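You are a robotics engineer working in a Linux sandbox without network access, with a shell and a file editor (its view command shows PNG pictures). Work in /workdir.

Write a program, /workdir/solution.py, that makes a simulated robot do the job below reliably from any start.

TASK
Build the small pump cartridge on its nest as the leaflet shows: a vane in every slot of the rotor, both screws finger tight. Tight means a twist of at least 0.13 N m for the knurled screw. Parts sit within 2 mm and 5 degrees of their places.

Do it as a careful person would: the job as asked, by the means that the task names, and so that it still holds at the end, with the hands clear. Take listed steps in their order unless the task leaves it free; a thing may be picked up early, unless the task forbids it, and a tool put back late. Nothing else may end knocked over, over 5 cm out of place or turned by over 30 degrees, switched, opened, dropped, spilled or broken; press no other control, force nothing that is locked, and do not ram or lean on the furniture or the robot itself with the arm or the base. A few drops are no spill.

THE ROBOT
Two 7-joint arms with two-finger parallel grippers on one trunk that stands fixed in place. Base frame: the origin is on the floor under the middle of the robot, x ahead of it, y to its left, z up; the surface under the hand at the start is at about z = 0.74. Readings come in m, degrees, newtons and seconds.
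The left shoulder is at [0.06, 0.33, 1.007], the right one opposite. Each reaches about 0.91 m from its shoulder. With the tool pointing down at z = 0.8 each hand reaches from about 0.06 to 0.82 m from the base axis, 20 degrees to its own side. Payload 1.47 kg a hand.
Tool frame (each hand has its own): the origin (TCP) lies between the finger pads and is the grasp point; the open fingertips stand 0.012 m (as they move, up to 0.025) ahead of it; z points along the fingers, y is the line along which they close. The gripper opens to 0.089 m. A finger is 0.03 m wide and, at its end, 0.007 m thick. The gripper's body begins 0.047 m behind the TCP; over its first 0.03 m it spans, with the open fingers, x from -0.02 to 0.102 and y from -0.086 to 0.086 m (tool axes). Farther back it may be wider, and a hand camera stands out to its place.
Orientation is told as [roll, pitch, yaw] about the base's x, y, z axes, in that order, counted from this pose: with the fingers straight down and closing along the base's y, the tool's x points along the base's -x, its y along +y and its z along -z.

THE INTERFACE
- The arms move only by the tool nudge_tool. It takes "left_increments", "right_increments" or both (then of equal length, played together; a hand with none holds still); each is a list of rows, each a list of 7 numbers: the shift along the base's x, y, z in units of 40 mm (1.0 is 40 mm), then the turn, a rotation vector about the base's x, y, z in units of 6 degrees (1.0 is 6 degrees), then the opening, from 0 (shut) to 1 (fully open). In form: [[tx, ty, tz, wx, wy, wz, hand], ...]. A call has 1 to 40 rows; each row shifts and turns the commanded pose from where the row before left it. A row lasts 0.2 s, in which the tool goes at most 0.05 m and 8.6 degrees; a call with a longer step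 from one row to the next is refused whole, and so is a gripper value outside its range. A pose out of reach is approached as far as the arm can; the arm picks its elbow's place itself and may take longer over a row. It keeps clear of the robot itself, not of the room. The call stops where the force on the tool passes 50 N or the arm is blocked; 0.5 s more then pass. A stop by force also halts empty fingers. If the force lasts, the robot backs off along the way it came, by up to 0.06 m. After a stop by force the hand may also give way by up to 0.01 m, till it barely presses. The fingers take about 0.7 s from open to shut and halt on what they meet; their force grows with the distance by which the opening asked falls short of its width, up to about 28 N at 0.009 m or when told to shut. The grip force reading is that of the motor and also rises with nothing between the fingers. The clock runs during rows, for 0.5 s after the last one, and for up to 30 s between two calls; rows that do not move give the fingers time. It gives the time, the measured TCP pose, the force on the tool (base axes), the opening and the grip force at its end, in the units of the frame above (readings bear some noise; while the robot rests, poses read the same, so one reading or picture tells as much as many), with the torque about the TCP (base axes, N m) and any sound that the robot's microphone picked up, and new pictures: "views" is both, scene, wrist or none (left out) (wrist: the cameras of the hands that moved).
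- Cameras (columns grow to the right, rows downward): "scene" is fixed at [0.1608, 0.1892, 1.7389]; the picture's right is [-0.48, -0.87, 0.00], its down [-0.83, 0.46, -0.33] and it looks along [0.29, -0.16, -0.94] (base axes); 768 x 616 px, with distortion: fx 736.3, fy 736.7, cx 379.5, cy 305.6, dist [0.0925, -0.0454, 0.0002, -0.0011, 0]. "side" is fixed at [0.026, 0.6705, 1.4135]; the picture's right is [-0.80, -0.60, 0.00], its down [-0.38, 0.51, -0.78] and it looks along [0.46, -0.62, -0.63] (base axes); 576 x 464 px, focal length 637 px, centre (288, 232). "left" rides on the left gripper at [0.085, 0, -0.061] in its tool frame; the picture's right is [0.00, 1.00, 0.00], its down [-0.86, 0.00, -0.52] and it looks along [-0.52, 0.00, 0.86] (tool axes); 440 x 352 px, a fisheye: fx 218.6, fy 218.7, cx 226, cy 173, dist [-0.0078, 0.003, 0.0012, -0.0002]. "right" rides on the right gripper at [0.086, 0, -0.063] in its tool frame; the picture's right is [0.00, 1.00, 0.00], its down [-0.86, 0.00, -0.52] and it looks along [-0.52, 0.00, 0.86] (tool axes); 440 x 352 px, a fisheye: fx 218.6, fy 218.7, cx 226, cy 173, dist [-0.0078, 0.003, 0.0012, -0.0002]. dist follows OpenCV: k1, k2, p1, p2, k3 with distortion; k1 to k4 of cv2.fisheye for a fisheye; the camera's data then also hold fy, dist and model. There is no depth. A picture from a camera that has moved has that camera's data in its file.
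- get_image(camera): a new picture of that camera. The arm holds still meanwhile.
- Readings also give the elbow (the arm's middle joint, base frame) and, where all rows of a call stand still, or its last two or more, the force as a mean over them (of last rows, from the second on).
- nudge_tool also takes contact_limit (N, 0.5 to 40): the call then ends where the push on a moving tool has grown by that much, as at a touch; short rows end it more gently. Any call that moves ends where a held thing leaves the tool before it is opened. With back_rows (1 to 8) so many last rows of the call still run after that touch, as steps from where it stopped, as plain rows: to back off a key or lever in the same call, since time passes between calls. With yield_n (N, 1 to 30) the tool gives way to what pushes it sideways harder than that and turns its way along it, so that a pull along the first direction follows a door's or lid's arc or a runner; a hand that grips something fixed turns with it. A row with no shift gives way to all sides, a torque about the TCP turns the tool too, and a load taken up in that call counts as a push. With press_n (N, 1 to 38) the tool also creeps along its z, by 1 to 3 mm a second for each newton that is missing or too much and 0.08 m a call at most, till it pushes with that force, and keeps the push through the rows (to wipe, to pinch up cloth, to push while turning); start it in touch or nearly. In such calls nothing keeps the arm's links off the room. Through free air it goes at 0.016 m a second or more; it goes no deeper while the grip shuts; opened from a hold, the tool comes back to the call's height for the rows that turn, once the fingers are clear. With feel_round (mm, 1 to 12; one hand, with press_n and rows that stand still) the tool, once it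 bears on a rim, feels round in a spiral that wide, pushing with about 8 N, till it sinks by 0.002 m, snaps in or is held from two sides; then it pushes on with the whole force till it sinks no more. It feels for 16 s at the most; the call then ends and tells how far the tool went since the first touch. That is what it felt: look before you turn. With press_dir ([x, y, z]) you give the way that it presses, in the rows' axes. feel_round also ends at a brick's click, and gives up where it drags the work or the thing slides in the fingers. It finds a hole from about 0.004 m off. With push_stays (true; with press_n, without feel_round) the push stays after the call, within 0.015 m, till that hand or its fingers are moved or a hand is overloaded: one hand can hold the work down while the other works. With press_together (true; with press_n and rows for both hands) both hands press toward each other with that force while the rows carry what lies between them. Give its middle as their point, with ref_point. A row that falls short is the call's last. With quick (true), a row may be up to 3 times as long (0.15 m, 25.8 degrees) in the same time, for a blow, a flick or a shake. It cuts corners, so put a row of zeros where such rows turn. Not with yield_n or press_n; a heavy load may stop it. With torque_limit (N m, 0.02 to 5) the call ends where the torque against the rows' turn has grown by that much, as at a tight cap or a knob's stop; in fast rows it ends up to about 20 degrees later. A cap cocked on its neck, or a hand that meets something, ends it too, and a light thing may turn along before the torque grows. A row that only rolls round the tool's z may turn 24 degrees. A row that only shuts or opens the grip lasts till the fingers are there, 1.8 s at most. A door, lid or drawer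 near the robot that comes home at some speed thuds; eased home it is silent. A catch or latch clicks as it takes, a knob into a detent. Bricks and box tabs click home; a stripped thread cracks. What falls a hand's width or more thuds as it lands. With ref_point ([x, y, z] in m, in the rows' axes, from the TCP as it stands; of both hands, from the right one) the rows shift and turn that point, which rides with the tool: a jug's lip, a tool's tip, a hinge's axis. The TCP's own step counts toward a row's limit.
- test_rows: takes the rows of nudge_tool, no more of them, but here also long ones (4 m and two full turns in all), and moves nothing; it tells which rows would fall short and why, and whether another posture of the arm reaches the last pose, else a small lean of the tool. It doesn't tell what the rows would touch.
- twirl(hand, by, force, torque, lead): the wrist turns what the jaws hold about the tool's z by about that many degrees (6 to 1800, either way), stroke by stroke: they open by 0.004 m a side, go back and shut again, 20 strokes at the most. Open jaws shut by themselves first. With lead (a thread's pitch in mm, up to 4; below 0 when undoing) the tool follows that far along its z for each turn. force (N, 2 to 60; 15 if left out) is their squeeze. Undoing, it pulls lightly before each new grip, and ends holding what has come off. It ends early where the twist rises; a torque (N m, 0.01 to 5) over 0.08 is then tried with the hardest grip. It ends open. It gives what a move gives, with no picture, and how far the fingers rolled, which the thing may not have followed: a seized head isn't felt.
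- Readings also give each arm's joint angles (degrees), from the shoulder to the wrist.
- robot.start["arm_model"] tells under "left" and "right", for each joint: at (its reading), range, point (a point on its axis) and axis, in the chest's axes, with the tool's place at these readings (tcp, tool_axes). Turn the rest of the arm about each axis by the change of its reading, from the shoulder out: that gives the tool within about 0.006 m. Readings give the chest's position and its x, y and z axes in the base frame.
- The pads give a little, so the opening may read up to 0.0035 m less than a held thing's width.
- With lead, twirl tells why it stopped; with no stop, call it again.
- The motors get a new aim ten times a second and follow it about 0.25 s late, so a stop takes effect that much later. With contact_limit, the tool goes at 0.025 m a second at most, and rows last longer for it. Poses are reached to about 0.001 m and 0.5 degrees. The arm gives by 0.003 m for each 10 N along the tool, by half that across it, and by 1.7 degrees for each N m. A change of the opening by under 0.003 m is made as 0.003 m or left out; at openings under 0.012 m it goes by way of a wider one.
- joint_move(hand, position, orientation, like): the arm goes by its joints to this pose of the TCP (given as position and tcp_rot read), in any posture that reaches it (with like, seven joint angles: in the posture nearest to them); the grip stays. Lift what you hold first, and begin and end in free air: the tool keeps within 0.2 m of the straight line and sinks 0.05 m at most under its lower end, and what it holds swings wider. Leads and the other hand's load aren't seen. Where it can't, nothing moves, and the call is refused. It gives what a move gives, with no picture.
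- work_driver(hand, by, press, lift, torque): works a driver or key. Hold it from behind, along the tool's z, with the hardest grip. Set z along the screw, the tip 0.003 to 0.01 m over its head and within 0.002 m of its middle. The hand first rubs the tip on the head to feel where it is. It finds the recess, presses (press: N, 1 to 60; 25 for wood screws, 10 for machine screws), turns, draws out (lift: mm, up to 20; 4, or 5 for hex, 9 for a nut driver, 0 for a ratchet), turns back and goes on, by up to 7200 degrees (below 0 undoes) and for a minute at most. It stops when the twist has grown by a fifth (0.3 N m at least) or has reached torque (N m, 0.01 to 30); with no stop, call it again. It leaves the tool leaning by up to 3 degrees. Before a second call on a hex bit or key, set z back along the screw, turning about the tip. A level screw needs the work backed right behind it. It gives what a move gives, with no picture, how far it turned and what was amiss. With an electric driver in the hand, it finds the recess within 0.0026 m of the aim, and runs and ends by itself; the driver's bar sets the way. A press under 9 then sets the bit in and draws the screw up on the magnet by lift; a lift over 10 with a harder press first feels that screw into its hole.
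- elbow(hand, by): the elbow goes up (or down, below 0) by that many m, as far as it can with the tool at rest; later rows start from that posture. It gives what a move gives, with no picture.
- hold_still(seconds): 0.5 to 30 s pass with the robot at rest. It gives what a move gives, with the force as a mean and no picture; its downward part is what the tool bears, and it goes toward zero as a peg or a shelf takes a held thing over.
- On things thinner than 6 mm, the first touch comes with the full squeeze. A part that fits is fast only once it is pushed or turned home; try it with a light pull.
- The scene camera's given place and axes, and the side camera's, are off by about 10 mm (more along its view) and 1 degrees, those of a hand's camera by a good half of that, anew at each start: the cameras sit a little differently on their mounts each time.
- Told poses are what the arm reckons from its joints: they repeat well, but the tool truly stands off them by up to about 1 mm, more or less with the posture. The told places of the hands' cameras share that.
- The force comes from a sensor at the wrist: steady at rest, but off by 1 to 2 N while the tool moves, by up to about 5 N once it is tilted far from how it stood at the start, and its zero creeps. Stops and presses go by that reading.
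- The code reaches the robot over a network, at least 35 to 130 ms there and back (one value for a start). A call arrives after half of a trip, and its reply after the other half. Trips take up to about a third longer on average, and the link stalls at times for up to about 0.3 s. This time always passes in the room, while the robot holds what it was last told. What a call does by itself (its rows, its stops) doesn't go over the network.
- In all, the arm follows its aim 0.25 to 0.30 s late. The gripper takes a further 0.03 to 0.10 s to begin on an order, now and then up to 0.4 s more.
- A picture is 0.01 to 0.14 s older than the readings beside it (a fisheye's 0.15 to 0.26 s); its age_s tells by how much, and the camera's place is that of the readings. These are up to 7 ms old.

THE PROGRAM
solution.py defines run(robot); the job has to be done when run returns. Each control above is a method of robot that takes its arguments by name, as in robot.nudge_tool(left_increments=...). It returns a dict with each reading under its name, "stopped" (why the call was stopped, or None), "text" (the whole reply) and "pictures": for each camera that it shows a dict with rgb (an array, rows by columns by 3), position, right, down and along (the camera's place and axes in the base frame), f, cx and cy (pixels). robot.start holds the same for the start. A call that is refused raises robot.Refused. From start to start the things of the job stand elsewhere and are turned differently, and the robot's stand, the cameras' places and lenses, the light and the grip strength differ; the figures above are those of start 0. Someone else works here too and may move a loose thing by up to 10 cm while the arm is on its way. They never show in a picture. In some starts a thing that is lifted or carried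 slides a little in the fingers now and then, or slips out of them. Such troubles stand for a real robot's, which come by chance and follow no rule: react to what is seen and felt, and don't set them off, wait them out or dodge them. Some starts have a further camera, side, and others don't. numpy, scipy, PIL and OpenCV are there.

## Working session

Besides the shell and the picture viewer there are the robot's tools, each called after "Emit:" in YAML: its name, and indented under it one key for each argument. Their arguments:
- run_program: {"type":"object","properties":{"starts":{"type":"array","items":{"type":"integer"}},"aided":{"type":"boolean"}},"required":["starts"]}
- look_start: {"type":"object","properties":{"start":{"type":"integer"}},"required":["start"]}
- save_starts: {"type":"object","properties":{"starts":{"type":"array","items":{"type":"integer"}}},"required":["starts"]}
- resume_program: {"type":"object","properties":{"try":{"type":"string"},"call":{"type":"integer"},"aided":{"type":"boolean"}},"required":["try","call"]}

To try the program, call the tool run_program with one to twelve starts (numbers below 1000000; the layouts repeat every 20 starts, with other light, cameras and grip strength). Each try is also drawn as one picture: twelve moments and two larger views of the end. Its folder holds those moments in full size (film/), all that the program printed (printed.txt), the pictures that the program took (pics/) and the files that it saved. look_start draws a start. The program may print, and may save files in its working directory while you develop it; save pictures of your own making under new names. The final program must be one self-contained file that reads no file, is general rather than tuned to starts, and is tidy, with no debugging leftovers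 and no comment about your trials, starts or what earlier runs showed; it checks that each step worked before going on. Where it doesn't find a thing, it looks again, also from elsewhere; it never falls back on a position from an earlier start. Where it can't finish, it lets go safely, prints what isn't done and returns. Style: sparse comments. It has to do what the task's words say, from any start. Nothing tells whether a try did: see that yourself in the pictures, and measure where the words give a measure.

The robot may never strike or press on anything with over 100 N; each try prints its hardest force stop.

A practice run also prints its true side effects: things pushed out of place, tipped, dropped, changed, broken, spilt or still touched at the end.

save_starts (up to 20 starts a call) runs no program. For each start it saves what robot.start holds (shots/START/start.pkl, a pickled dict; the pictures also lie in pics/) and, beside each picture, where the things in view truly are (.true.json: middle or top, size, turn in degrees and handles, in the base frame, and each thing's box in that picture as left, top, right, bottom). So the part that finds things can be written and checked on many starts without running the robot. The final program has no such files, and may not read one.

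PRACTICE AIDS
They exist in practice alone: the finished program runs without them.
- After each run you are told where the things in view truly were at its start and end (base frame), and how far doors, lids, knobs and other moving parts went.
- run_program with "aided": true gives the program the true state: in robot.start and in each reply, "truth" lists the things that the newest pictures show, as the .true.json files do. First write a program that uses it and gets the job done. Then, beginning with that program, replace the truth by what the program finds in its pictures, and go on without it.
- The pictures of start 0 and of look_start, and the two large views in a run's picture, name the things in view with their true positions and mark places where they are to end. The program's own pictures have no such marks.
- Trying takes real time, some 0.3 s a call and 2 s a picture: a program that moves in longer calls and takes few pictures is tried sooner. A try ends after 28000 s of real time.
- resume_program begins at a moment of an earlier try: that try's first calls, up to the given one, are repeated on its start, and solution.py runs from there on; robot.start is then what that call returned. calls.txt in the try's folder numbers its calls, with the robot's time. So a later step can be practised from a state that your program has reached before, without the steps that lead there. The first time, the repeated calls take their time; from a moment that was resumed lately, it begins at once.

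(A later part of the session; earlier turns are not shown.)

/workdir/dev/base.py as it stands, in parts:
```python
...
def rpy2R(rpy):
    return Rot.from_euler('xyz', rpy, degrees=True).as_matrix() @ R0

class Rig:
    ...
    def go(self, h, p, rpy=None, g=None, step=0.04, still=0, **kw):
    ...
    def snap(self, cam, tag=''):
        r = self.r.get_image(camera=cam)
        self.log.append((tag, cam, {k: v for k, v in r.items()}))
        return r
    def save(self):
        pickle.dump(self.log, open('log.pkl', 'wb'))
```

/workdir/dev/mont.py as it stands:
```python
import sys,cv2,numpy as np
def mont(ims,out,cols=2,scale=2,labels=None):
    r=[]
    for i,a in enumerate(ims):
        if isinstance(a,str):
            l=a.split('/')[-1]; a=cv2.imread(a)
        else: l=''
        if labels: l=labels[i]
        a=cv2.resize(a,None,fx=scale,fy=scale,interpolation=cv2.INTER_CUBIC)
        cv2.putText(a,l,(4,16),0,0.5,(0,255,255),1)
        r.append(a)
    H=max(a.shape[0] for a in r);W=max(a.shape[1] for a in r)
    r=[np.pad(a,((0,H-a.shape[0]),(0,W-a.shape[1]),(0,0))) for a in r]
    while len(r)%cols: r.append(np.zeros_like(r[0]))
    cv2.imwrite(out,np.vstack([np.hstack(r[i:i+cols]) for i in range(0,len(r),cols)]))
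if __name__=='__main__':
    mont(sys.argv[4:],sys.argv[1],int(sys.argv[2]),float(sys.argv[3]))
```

View /workdir/v/a.png

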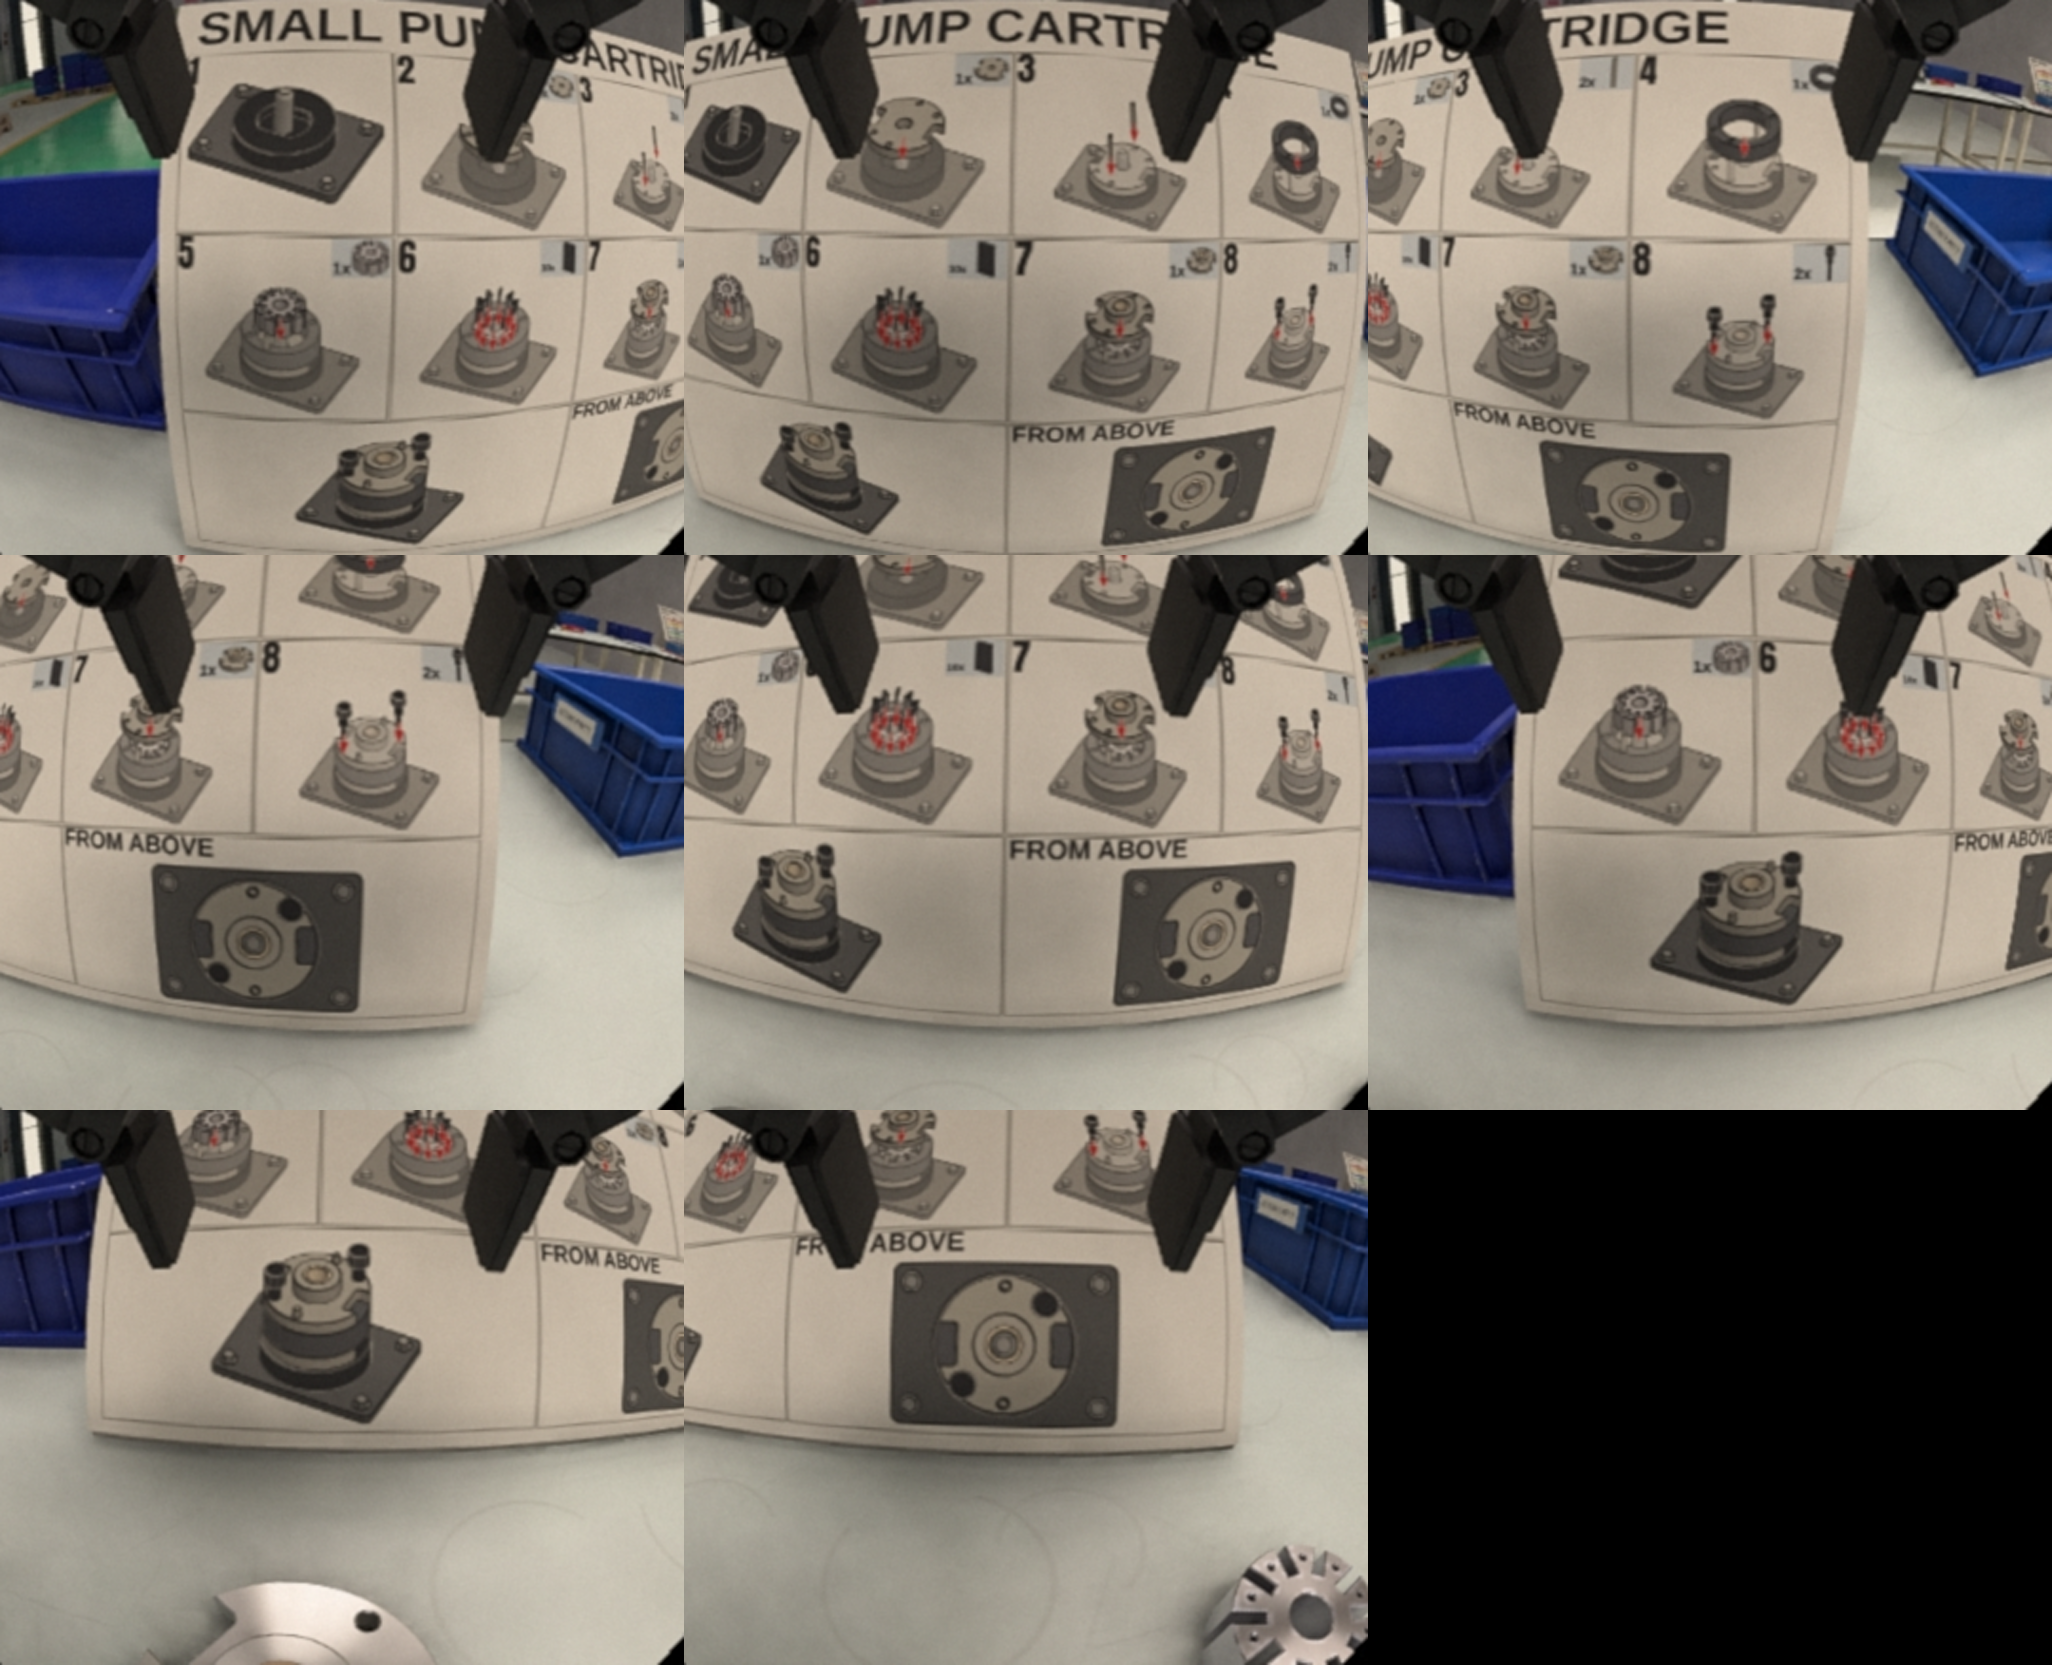

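View /workdir/v/b.png

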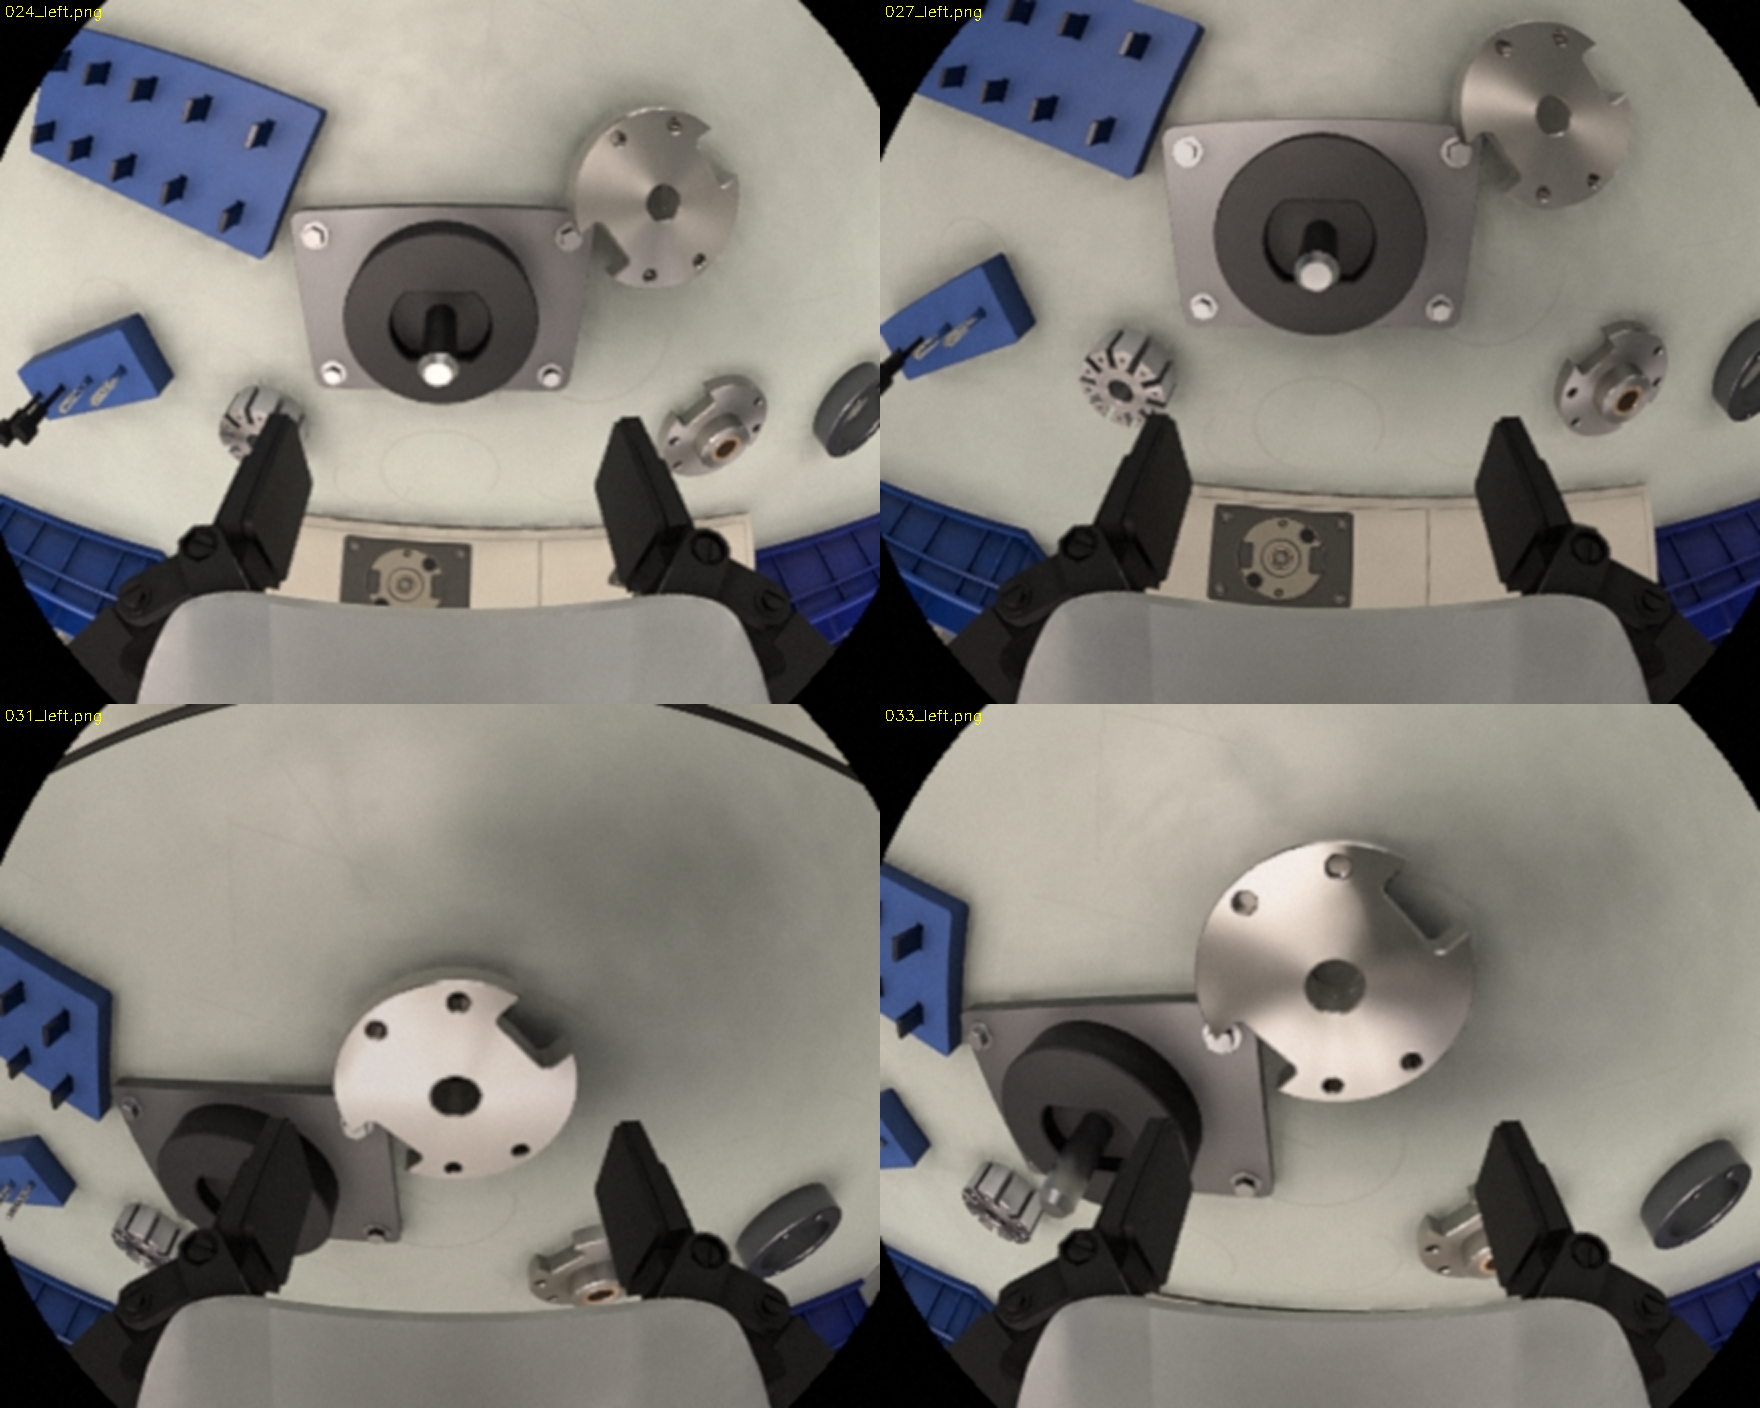

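View /workdir/v/c.png

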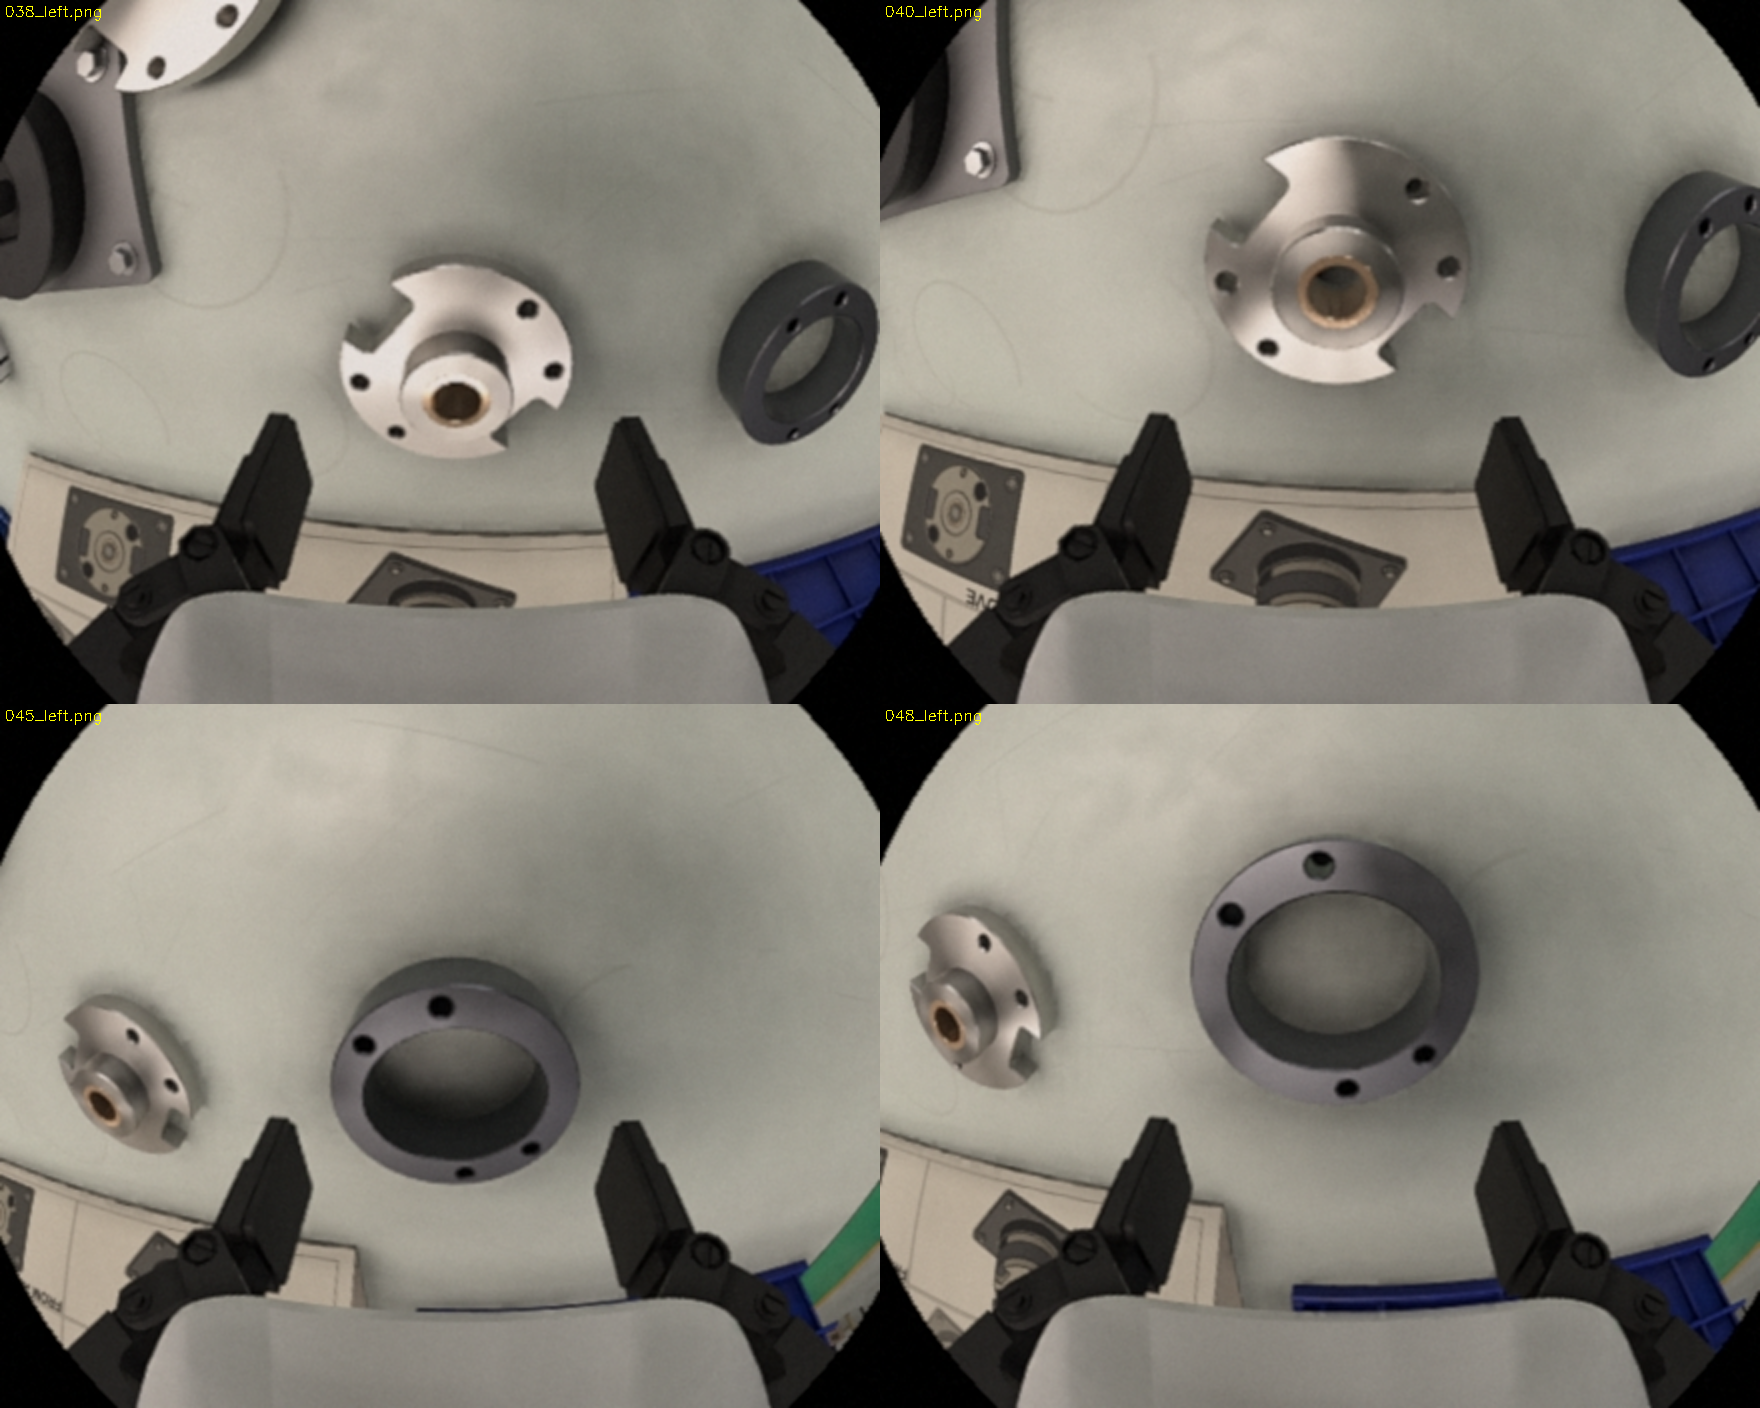

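View /workdir/v/d.png

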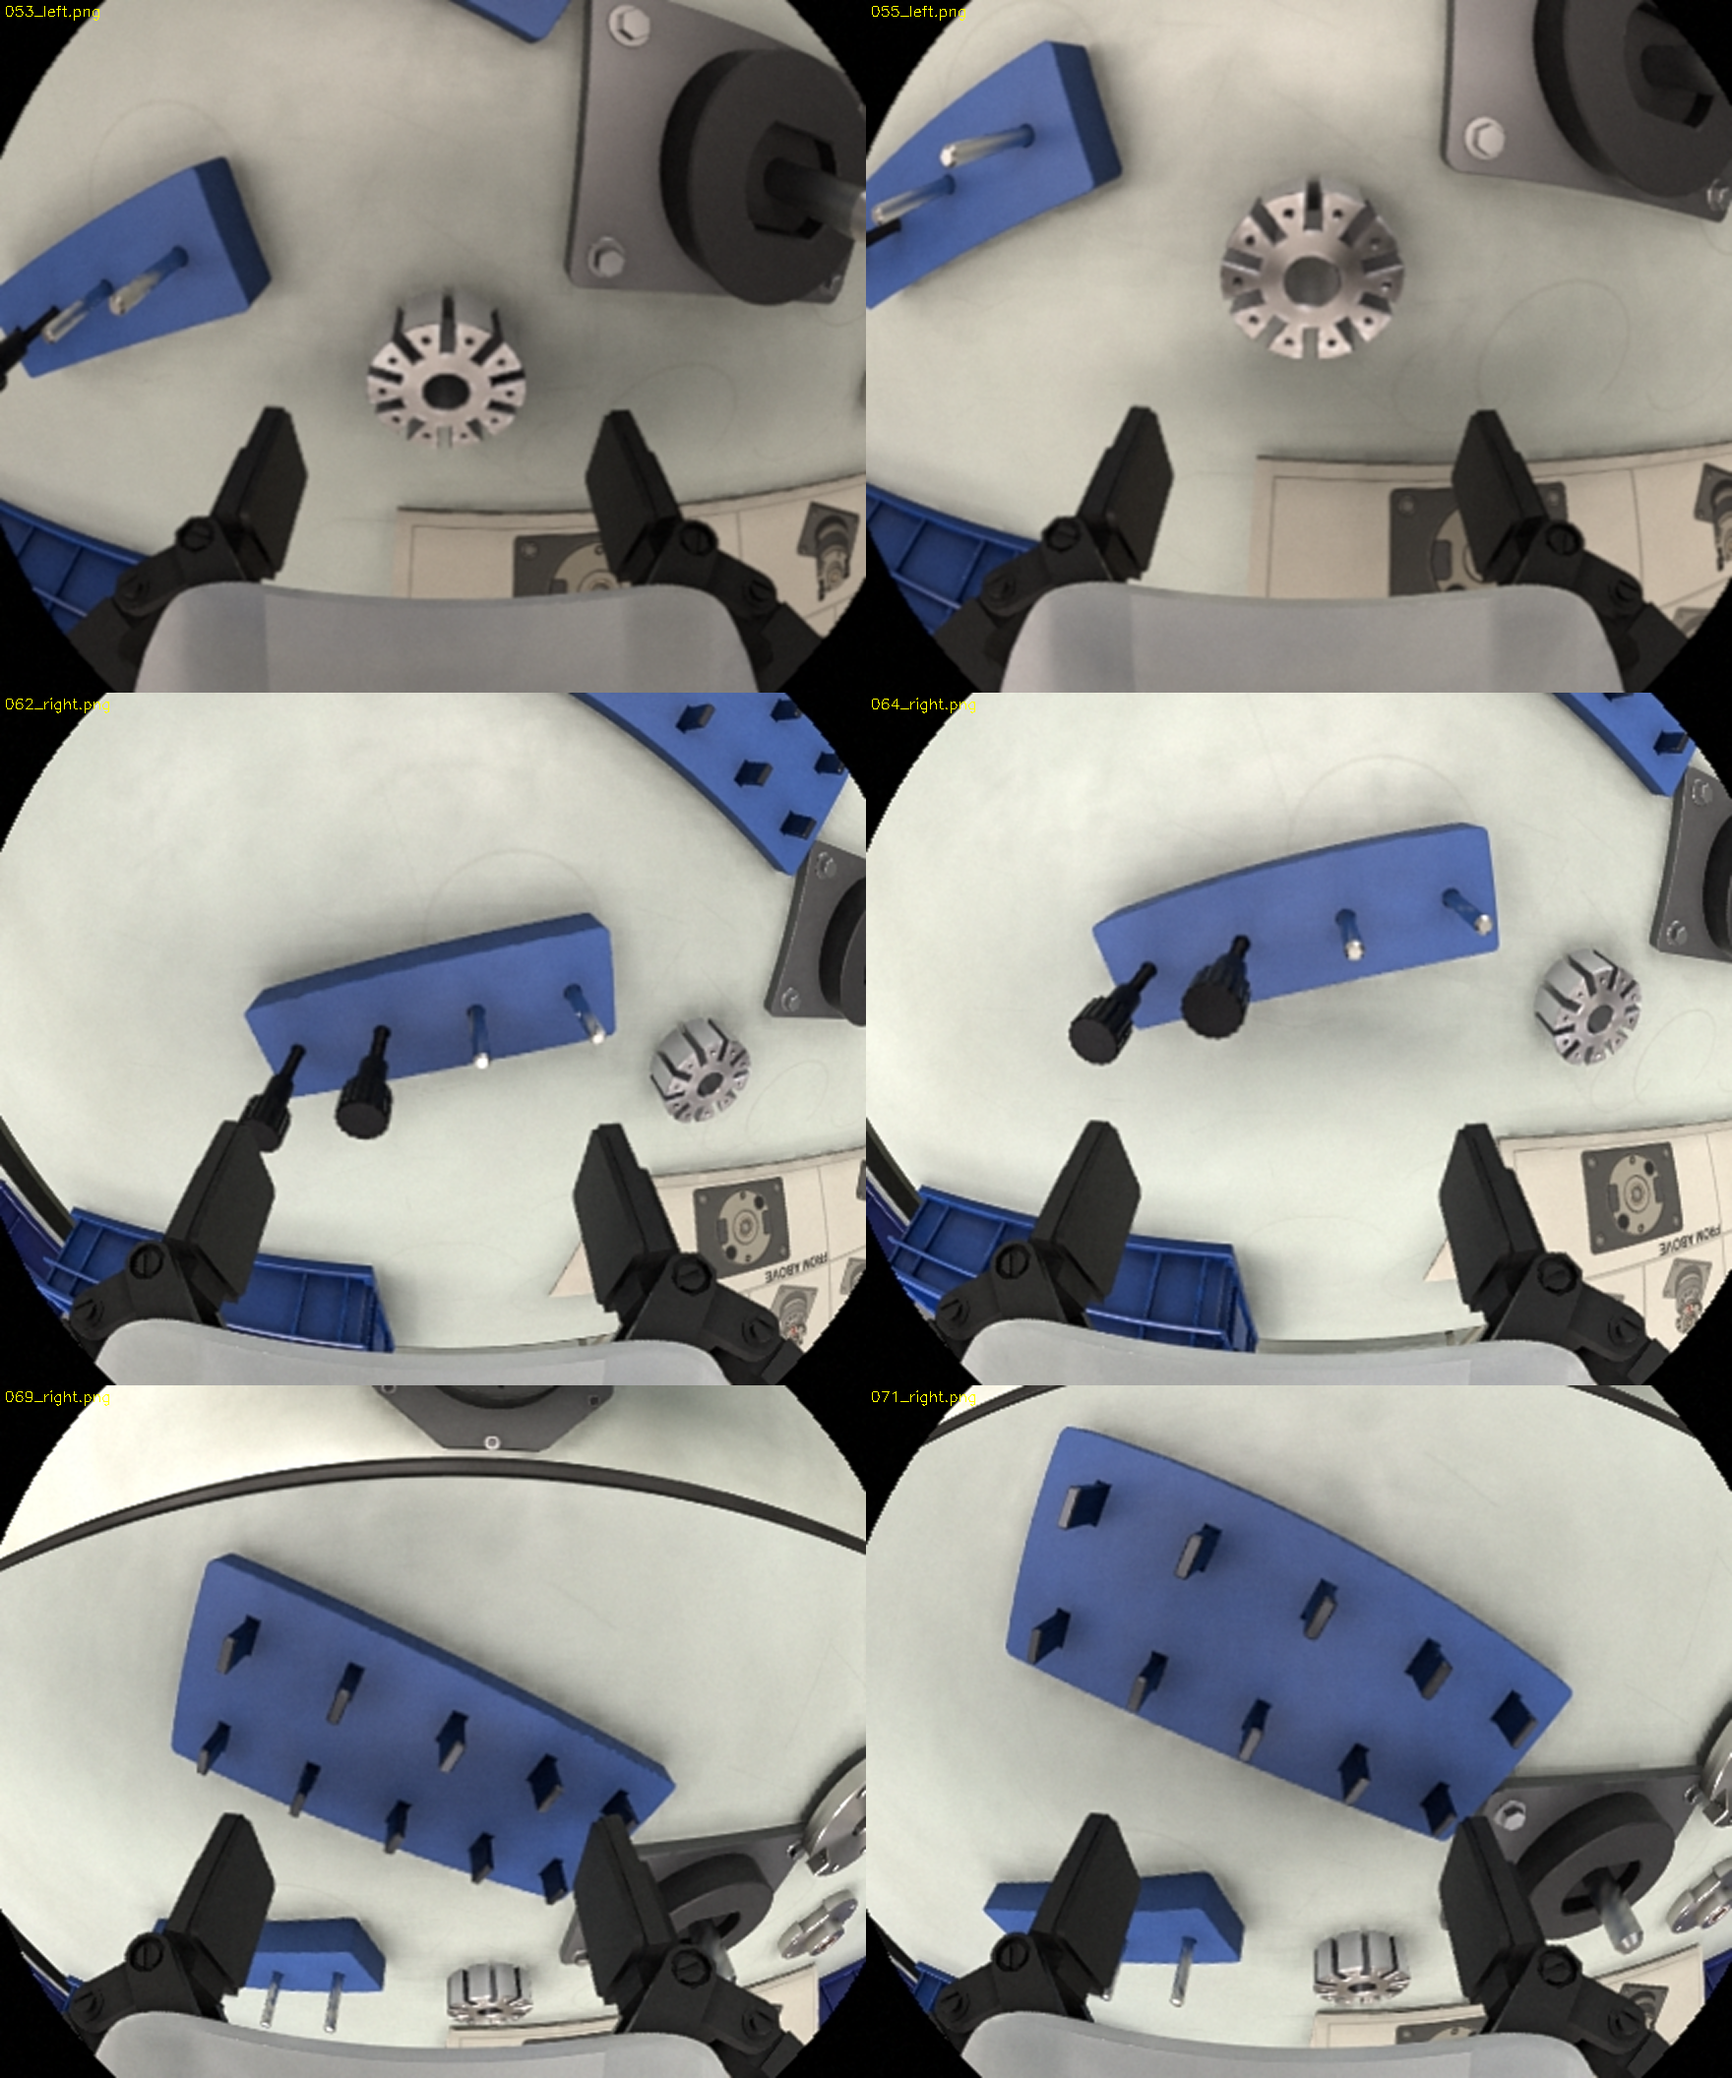

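```bash
cd /workdir; cat dev/base.py > solution.py; cat >> solution.py <<'EOF'

def at_cam(cam, yaw, pitch):
    R = Rot.from_euler('z', yaw, degrees=True).as_matrix() @ rpy2R([0, pitch, 0])
    return np.array(cam) - R @ np.array([0.085, 0, -0.061]), R

def run(robot):
    g = Rig(robot)
    def view(h, c, back, z, yaw, pitch, tag, hi=0.90):
        d = np.array([math.cos(math.radians(yaw)), math.sin(math.radians(yaw))])
        xy = np.array(c) - back * d
        p, R = at_cam([xy[0], xy[1], z], yaw, pitch)
        if p[2] < hi:
            g.go(h, [p[0], p[1], hi], R)
        g.go(h, p, R, still=2, step=0.02)
        g.snap(h, tag)
        if p[2] < hi:
            g.go(h, [p[0], p[1], hi], R)
    g.go('right', [0.35, -0.40, 1.06])
    N = (0.495, 0.057)
    for h in ('left', 'right'):
        for yaw in (0, 45, 90, 135, -45, -90, -135):
            if yaw == -45:
                g.go(h, [N[0], N[1], 0.87], [0, 0, 0])
            g.go(h, [N[0], N[1], 0.87], [0, 0, yaw], still=2)
            g.snap(h, 'nest')
        g.go(h, [N[0], N[1], 0.90], [0, 0, 0])
        view(h, N, 0.0, 0.92, 0, 0, 'nest')
        view(h, N, 0.0, 0.96, 0, 25, 'nest')
        view(h, N, 0.085, 0.84, 0, -45, 'nest')
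        if h == 'left':
            view(h, N, 0.02, 0.885, 0, 0, 'nest')
            view(h, N, 0.02, 0.885, 90, 0, 'nest')
            view(h, N, 0.02, 0.885, -90, 0, 'nest')
            view(h, (0.439, 0.147), 0.02, 0.825, 90, 0, 'plate')
            view(h, (0.439, 0.147), 0.0, 0.84, 90, 0, 'plate')
            view(h, (0.439, 0.147), 0.10, 0.775, 0, -45, 'plate')
            view(h, (0.439, 0.147), 0.10, 0.775, -45, -45, 'plate')
            view(h, (0.587, 0.235), 0.02, 0.83, 0, 0, 'cover')
            view(h, (0.587, 0.235), 0.09, 0.79, -20, -45, 'cover')
            view(h, (0.578, 0.389), 0.02, 0.825, 0, 0, 'ring')
            view(h, (0.578, 0.389), 0.02, 0.825, 90, 0, 'ring')
            view(h, (0.578, 0.389), 0.09, 0.79, 0, -45, 'ring')
            g.go(h, [0.4, 0.40, 1.0], [0, 0, 0])
        else:
            view(h, (0.582, -0.06), 0.02, 0.825, 0, 0, 'rotor')
            view(h, (0.582, -0.06), 0.0, 0.83, 0, 0, 'rotor')
            view(h, (0.582, -0.06), 0.07, 0.80, 0, -40, 'rotor')
            view(h, (0.364, -0.115), 0.01, 0.84, -28, 0, 'vanes')
            view(h, (0.348, -0.145), 0.015, 0.84, 62, 0, 'vanes')
            view(h, (0.364, -0.115), 0.05, 0.79, -28, -45, 'vanes')
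            view(h, (0.348, -0.145), 0.05, 0.79, 62, -45, 'vanes')
            view(h, (0.546, -0.205), 0.07, 0.81, 14, -45, 'pins')
            view(h, (0.555, -0.24), 0.06, 0.80, 14, -45, 'pins')
            view(h, (0.546, -0.205), 0.02, 0.88, 14, 0, 'pins')
    g.go('right', [0.4, -0.30, 0.9], [0, 0, 0])
    for o in (0.75, 0.5, 0.25, 0.1, 0.0):
        g.go('right', g.p['right'], g=o, still=5)
        g.snap('right', 'grip')
    g.save()
EOF
```

```text
(no output)
```

Emit:
run_program:
  starts: [0]
  aided: true

```text
start 0: the program ran to its end; ended at 233 s after 157 calls; force stops 0; side effects: none; picture: runs/003_start0/film.png
truly, at the start (base frame, m): outlet plate middle [0.439, 0.147, 0.75], turned -46.0 degrees; small cam ring middle [0.578, 0.389, 0.752], turned 142.0 degrees; slotted rotor middle [0.582, -0.06, 0.752], turned 71.0 degrees; small vane middle [0.412, -0.025, 0.757], turned -28.0 degrees; small vane middle [0.396, -0.055, 0.757], turned -28.0 degrees; small vane middle [0.38, -0.085, 0.757], turned -28.0 degrees; small vane middle [0.364, -0.115, 0.757], turned -28.0 degrees; small vane middle [0.348, -0.145, 0.757], turned -28.0 degrees; small vane middle [0.447, -0.044, 0.757], turned -28.0 degrees; small vane middle [0.431, -0.074, 0.757], turned -28.0 degrees; small vane middle [0.415, -0.104, 0.757], turned -28.0 degrees; small vane middle [0.399, -0.134, 0.757], turned -28.0 degrees; small vane middle [0.383, -0.164, 0.757], turned -28.0 degrees; inlet cover middle [0.587, 0.235, 0.753], turned -130.0 degrees; short dowel middle [0.531, -0.146, 0.771], turned -76.0 degrees; short dowel middle [0.541, -0.185, 0.771], turned -76.0 degrees
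truly, at the end (base frame, m): outlet plate middle [0.441, 0.139, 0.75], turned -51.0 degrees; small cam ring middle [0.581, 0.389, 0.752], turned 140.0 degrees; slotted rotor middle [0.587, -0.058, 0.752], turned 71.0 degrees; small vane middle [0.412, -0.025, 0.757], turned -28.0 degrees; small vane middle [0.396, -0.055, 0.757], turned -28.0 degrees; small vane middle [0.38, -0.085, 0.757], turned -28.0 degrees; small vane middle [0.364, -0.115, 0.757], turned -28.0 degrees; small vane middle [0.348, -0.145, 0.757], turned -28.0 degrees; small vane middle [0.447, -0.044, 0.757], turned -28.0 degrees; small vane middle [0.431, -0.074, 0.757], turned -28.0 degrees; small vane middle [0.415, -0.104, 0.757], turned -28.0 degrees; small vane middle [0.399, -0.134, 0.757], turned -28.0 degrees; small vane middle [0.383, -0.164, 0.757], turned -28.0 degrees; inlet cover middle [0.587, 0.235, 0.753], turned -130.0 degrees; short dowel middle [0.531, -0.146, 0.771], turned -76.0 degrees; short dowel middle [0.541, -0.185, 0.771], turned -76.0 degrees
```

```bash
cd /workdir; cat runs/003_start0/printed.txt; cd dev; python3 -c "
from mont import *
import pickle
L=pickle.load(open('../runs/003_start0/log.pkl','rb'))
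print(L[0][2].keys())
for i,(t,c,r) in enumerate(L): print(i,t,c,r[c+'_position'],r[c+'_tcp_rot'],r[c+'_gripper_width'],r[c+'_wrist_force'],np.round(r[c+'_joint angles']))
def m(ix,o,cols=3,s=1.5): mont([L[i][2]['pictures'][L[i][1]]['rgb'][...,::-1].copy() for i in ix],o,cols,s,[f'{i} {L[i][0]}' for i in ix])
m([9,10,11,13,15,16,17,18,21],'../v/a.png')
m([32,34,35,36,37,38,39,40,41],'../v/b.png')
m([42,44,46],'../v/c.png')
"
```

```text
dict_keys(['stopped', 'text', 'taken', 'truth', 'pictures'])Traceback (most recent call last):
  File "<string>", line 6, in <module>
    for i,(t,c,r) in enumerate(L): print(i,t,c,r[c+'_position'],r[c+'_tcp_rot'],r[c+'_gripper_width'],r[c+'_wrist_force'],np.round(r[c+'_joint angles']))
                                               ~^^^^^^^^^^^^^^^
KeyError: 'left_position'
```

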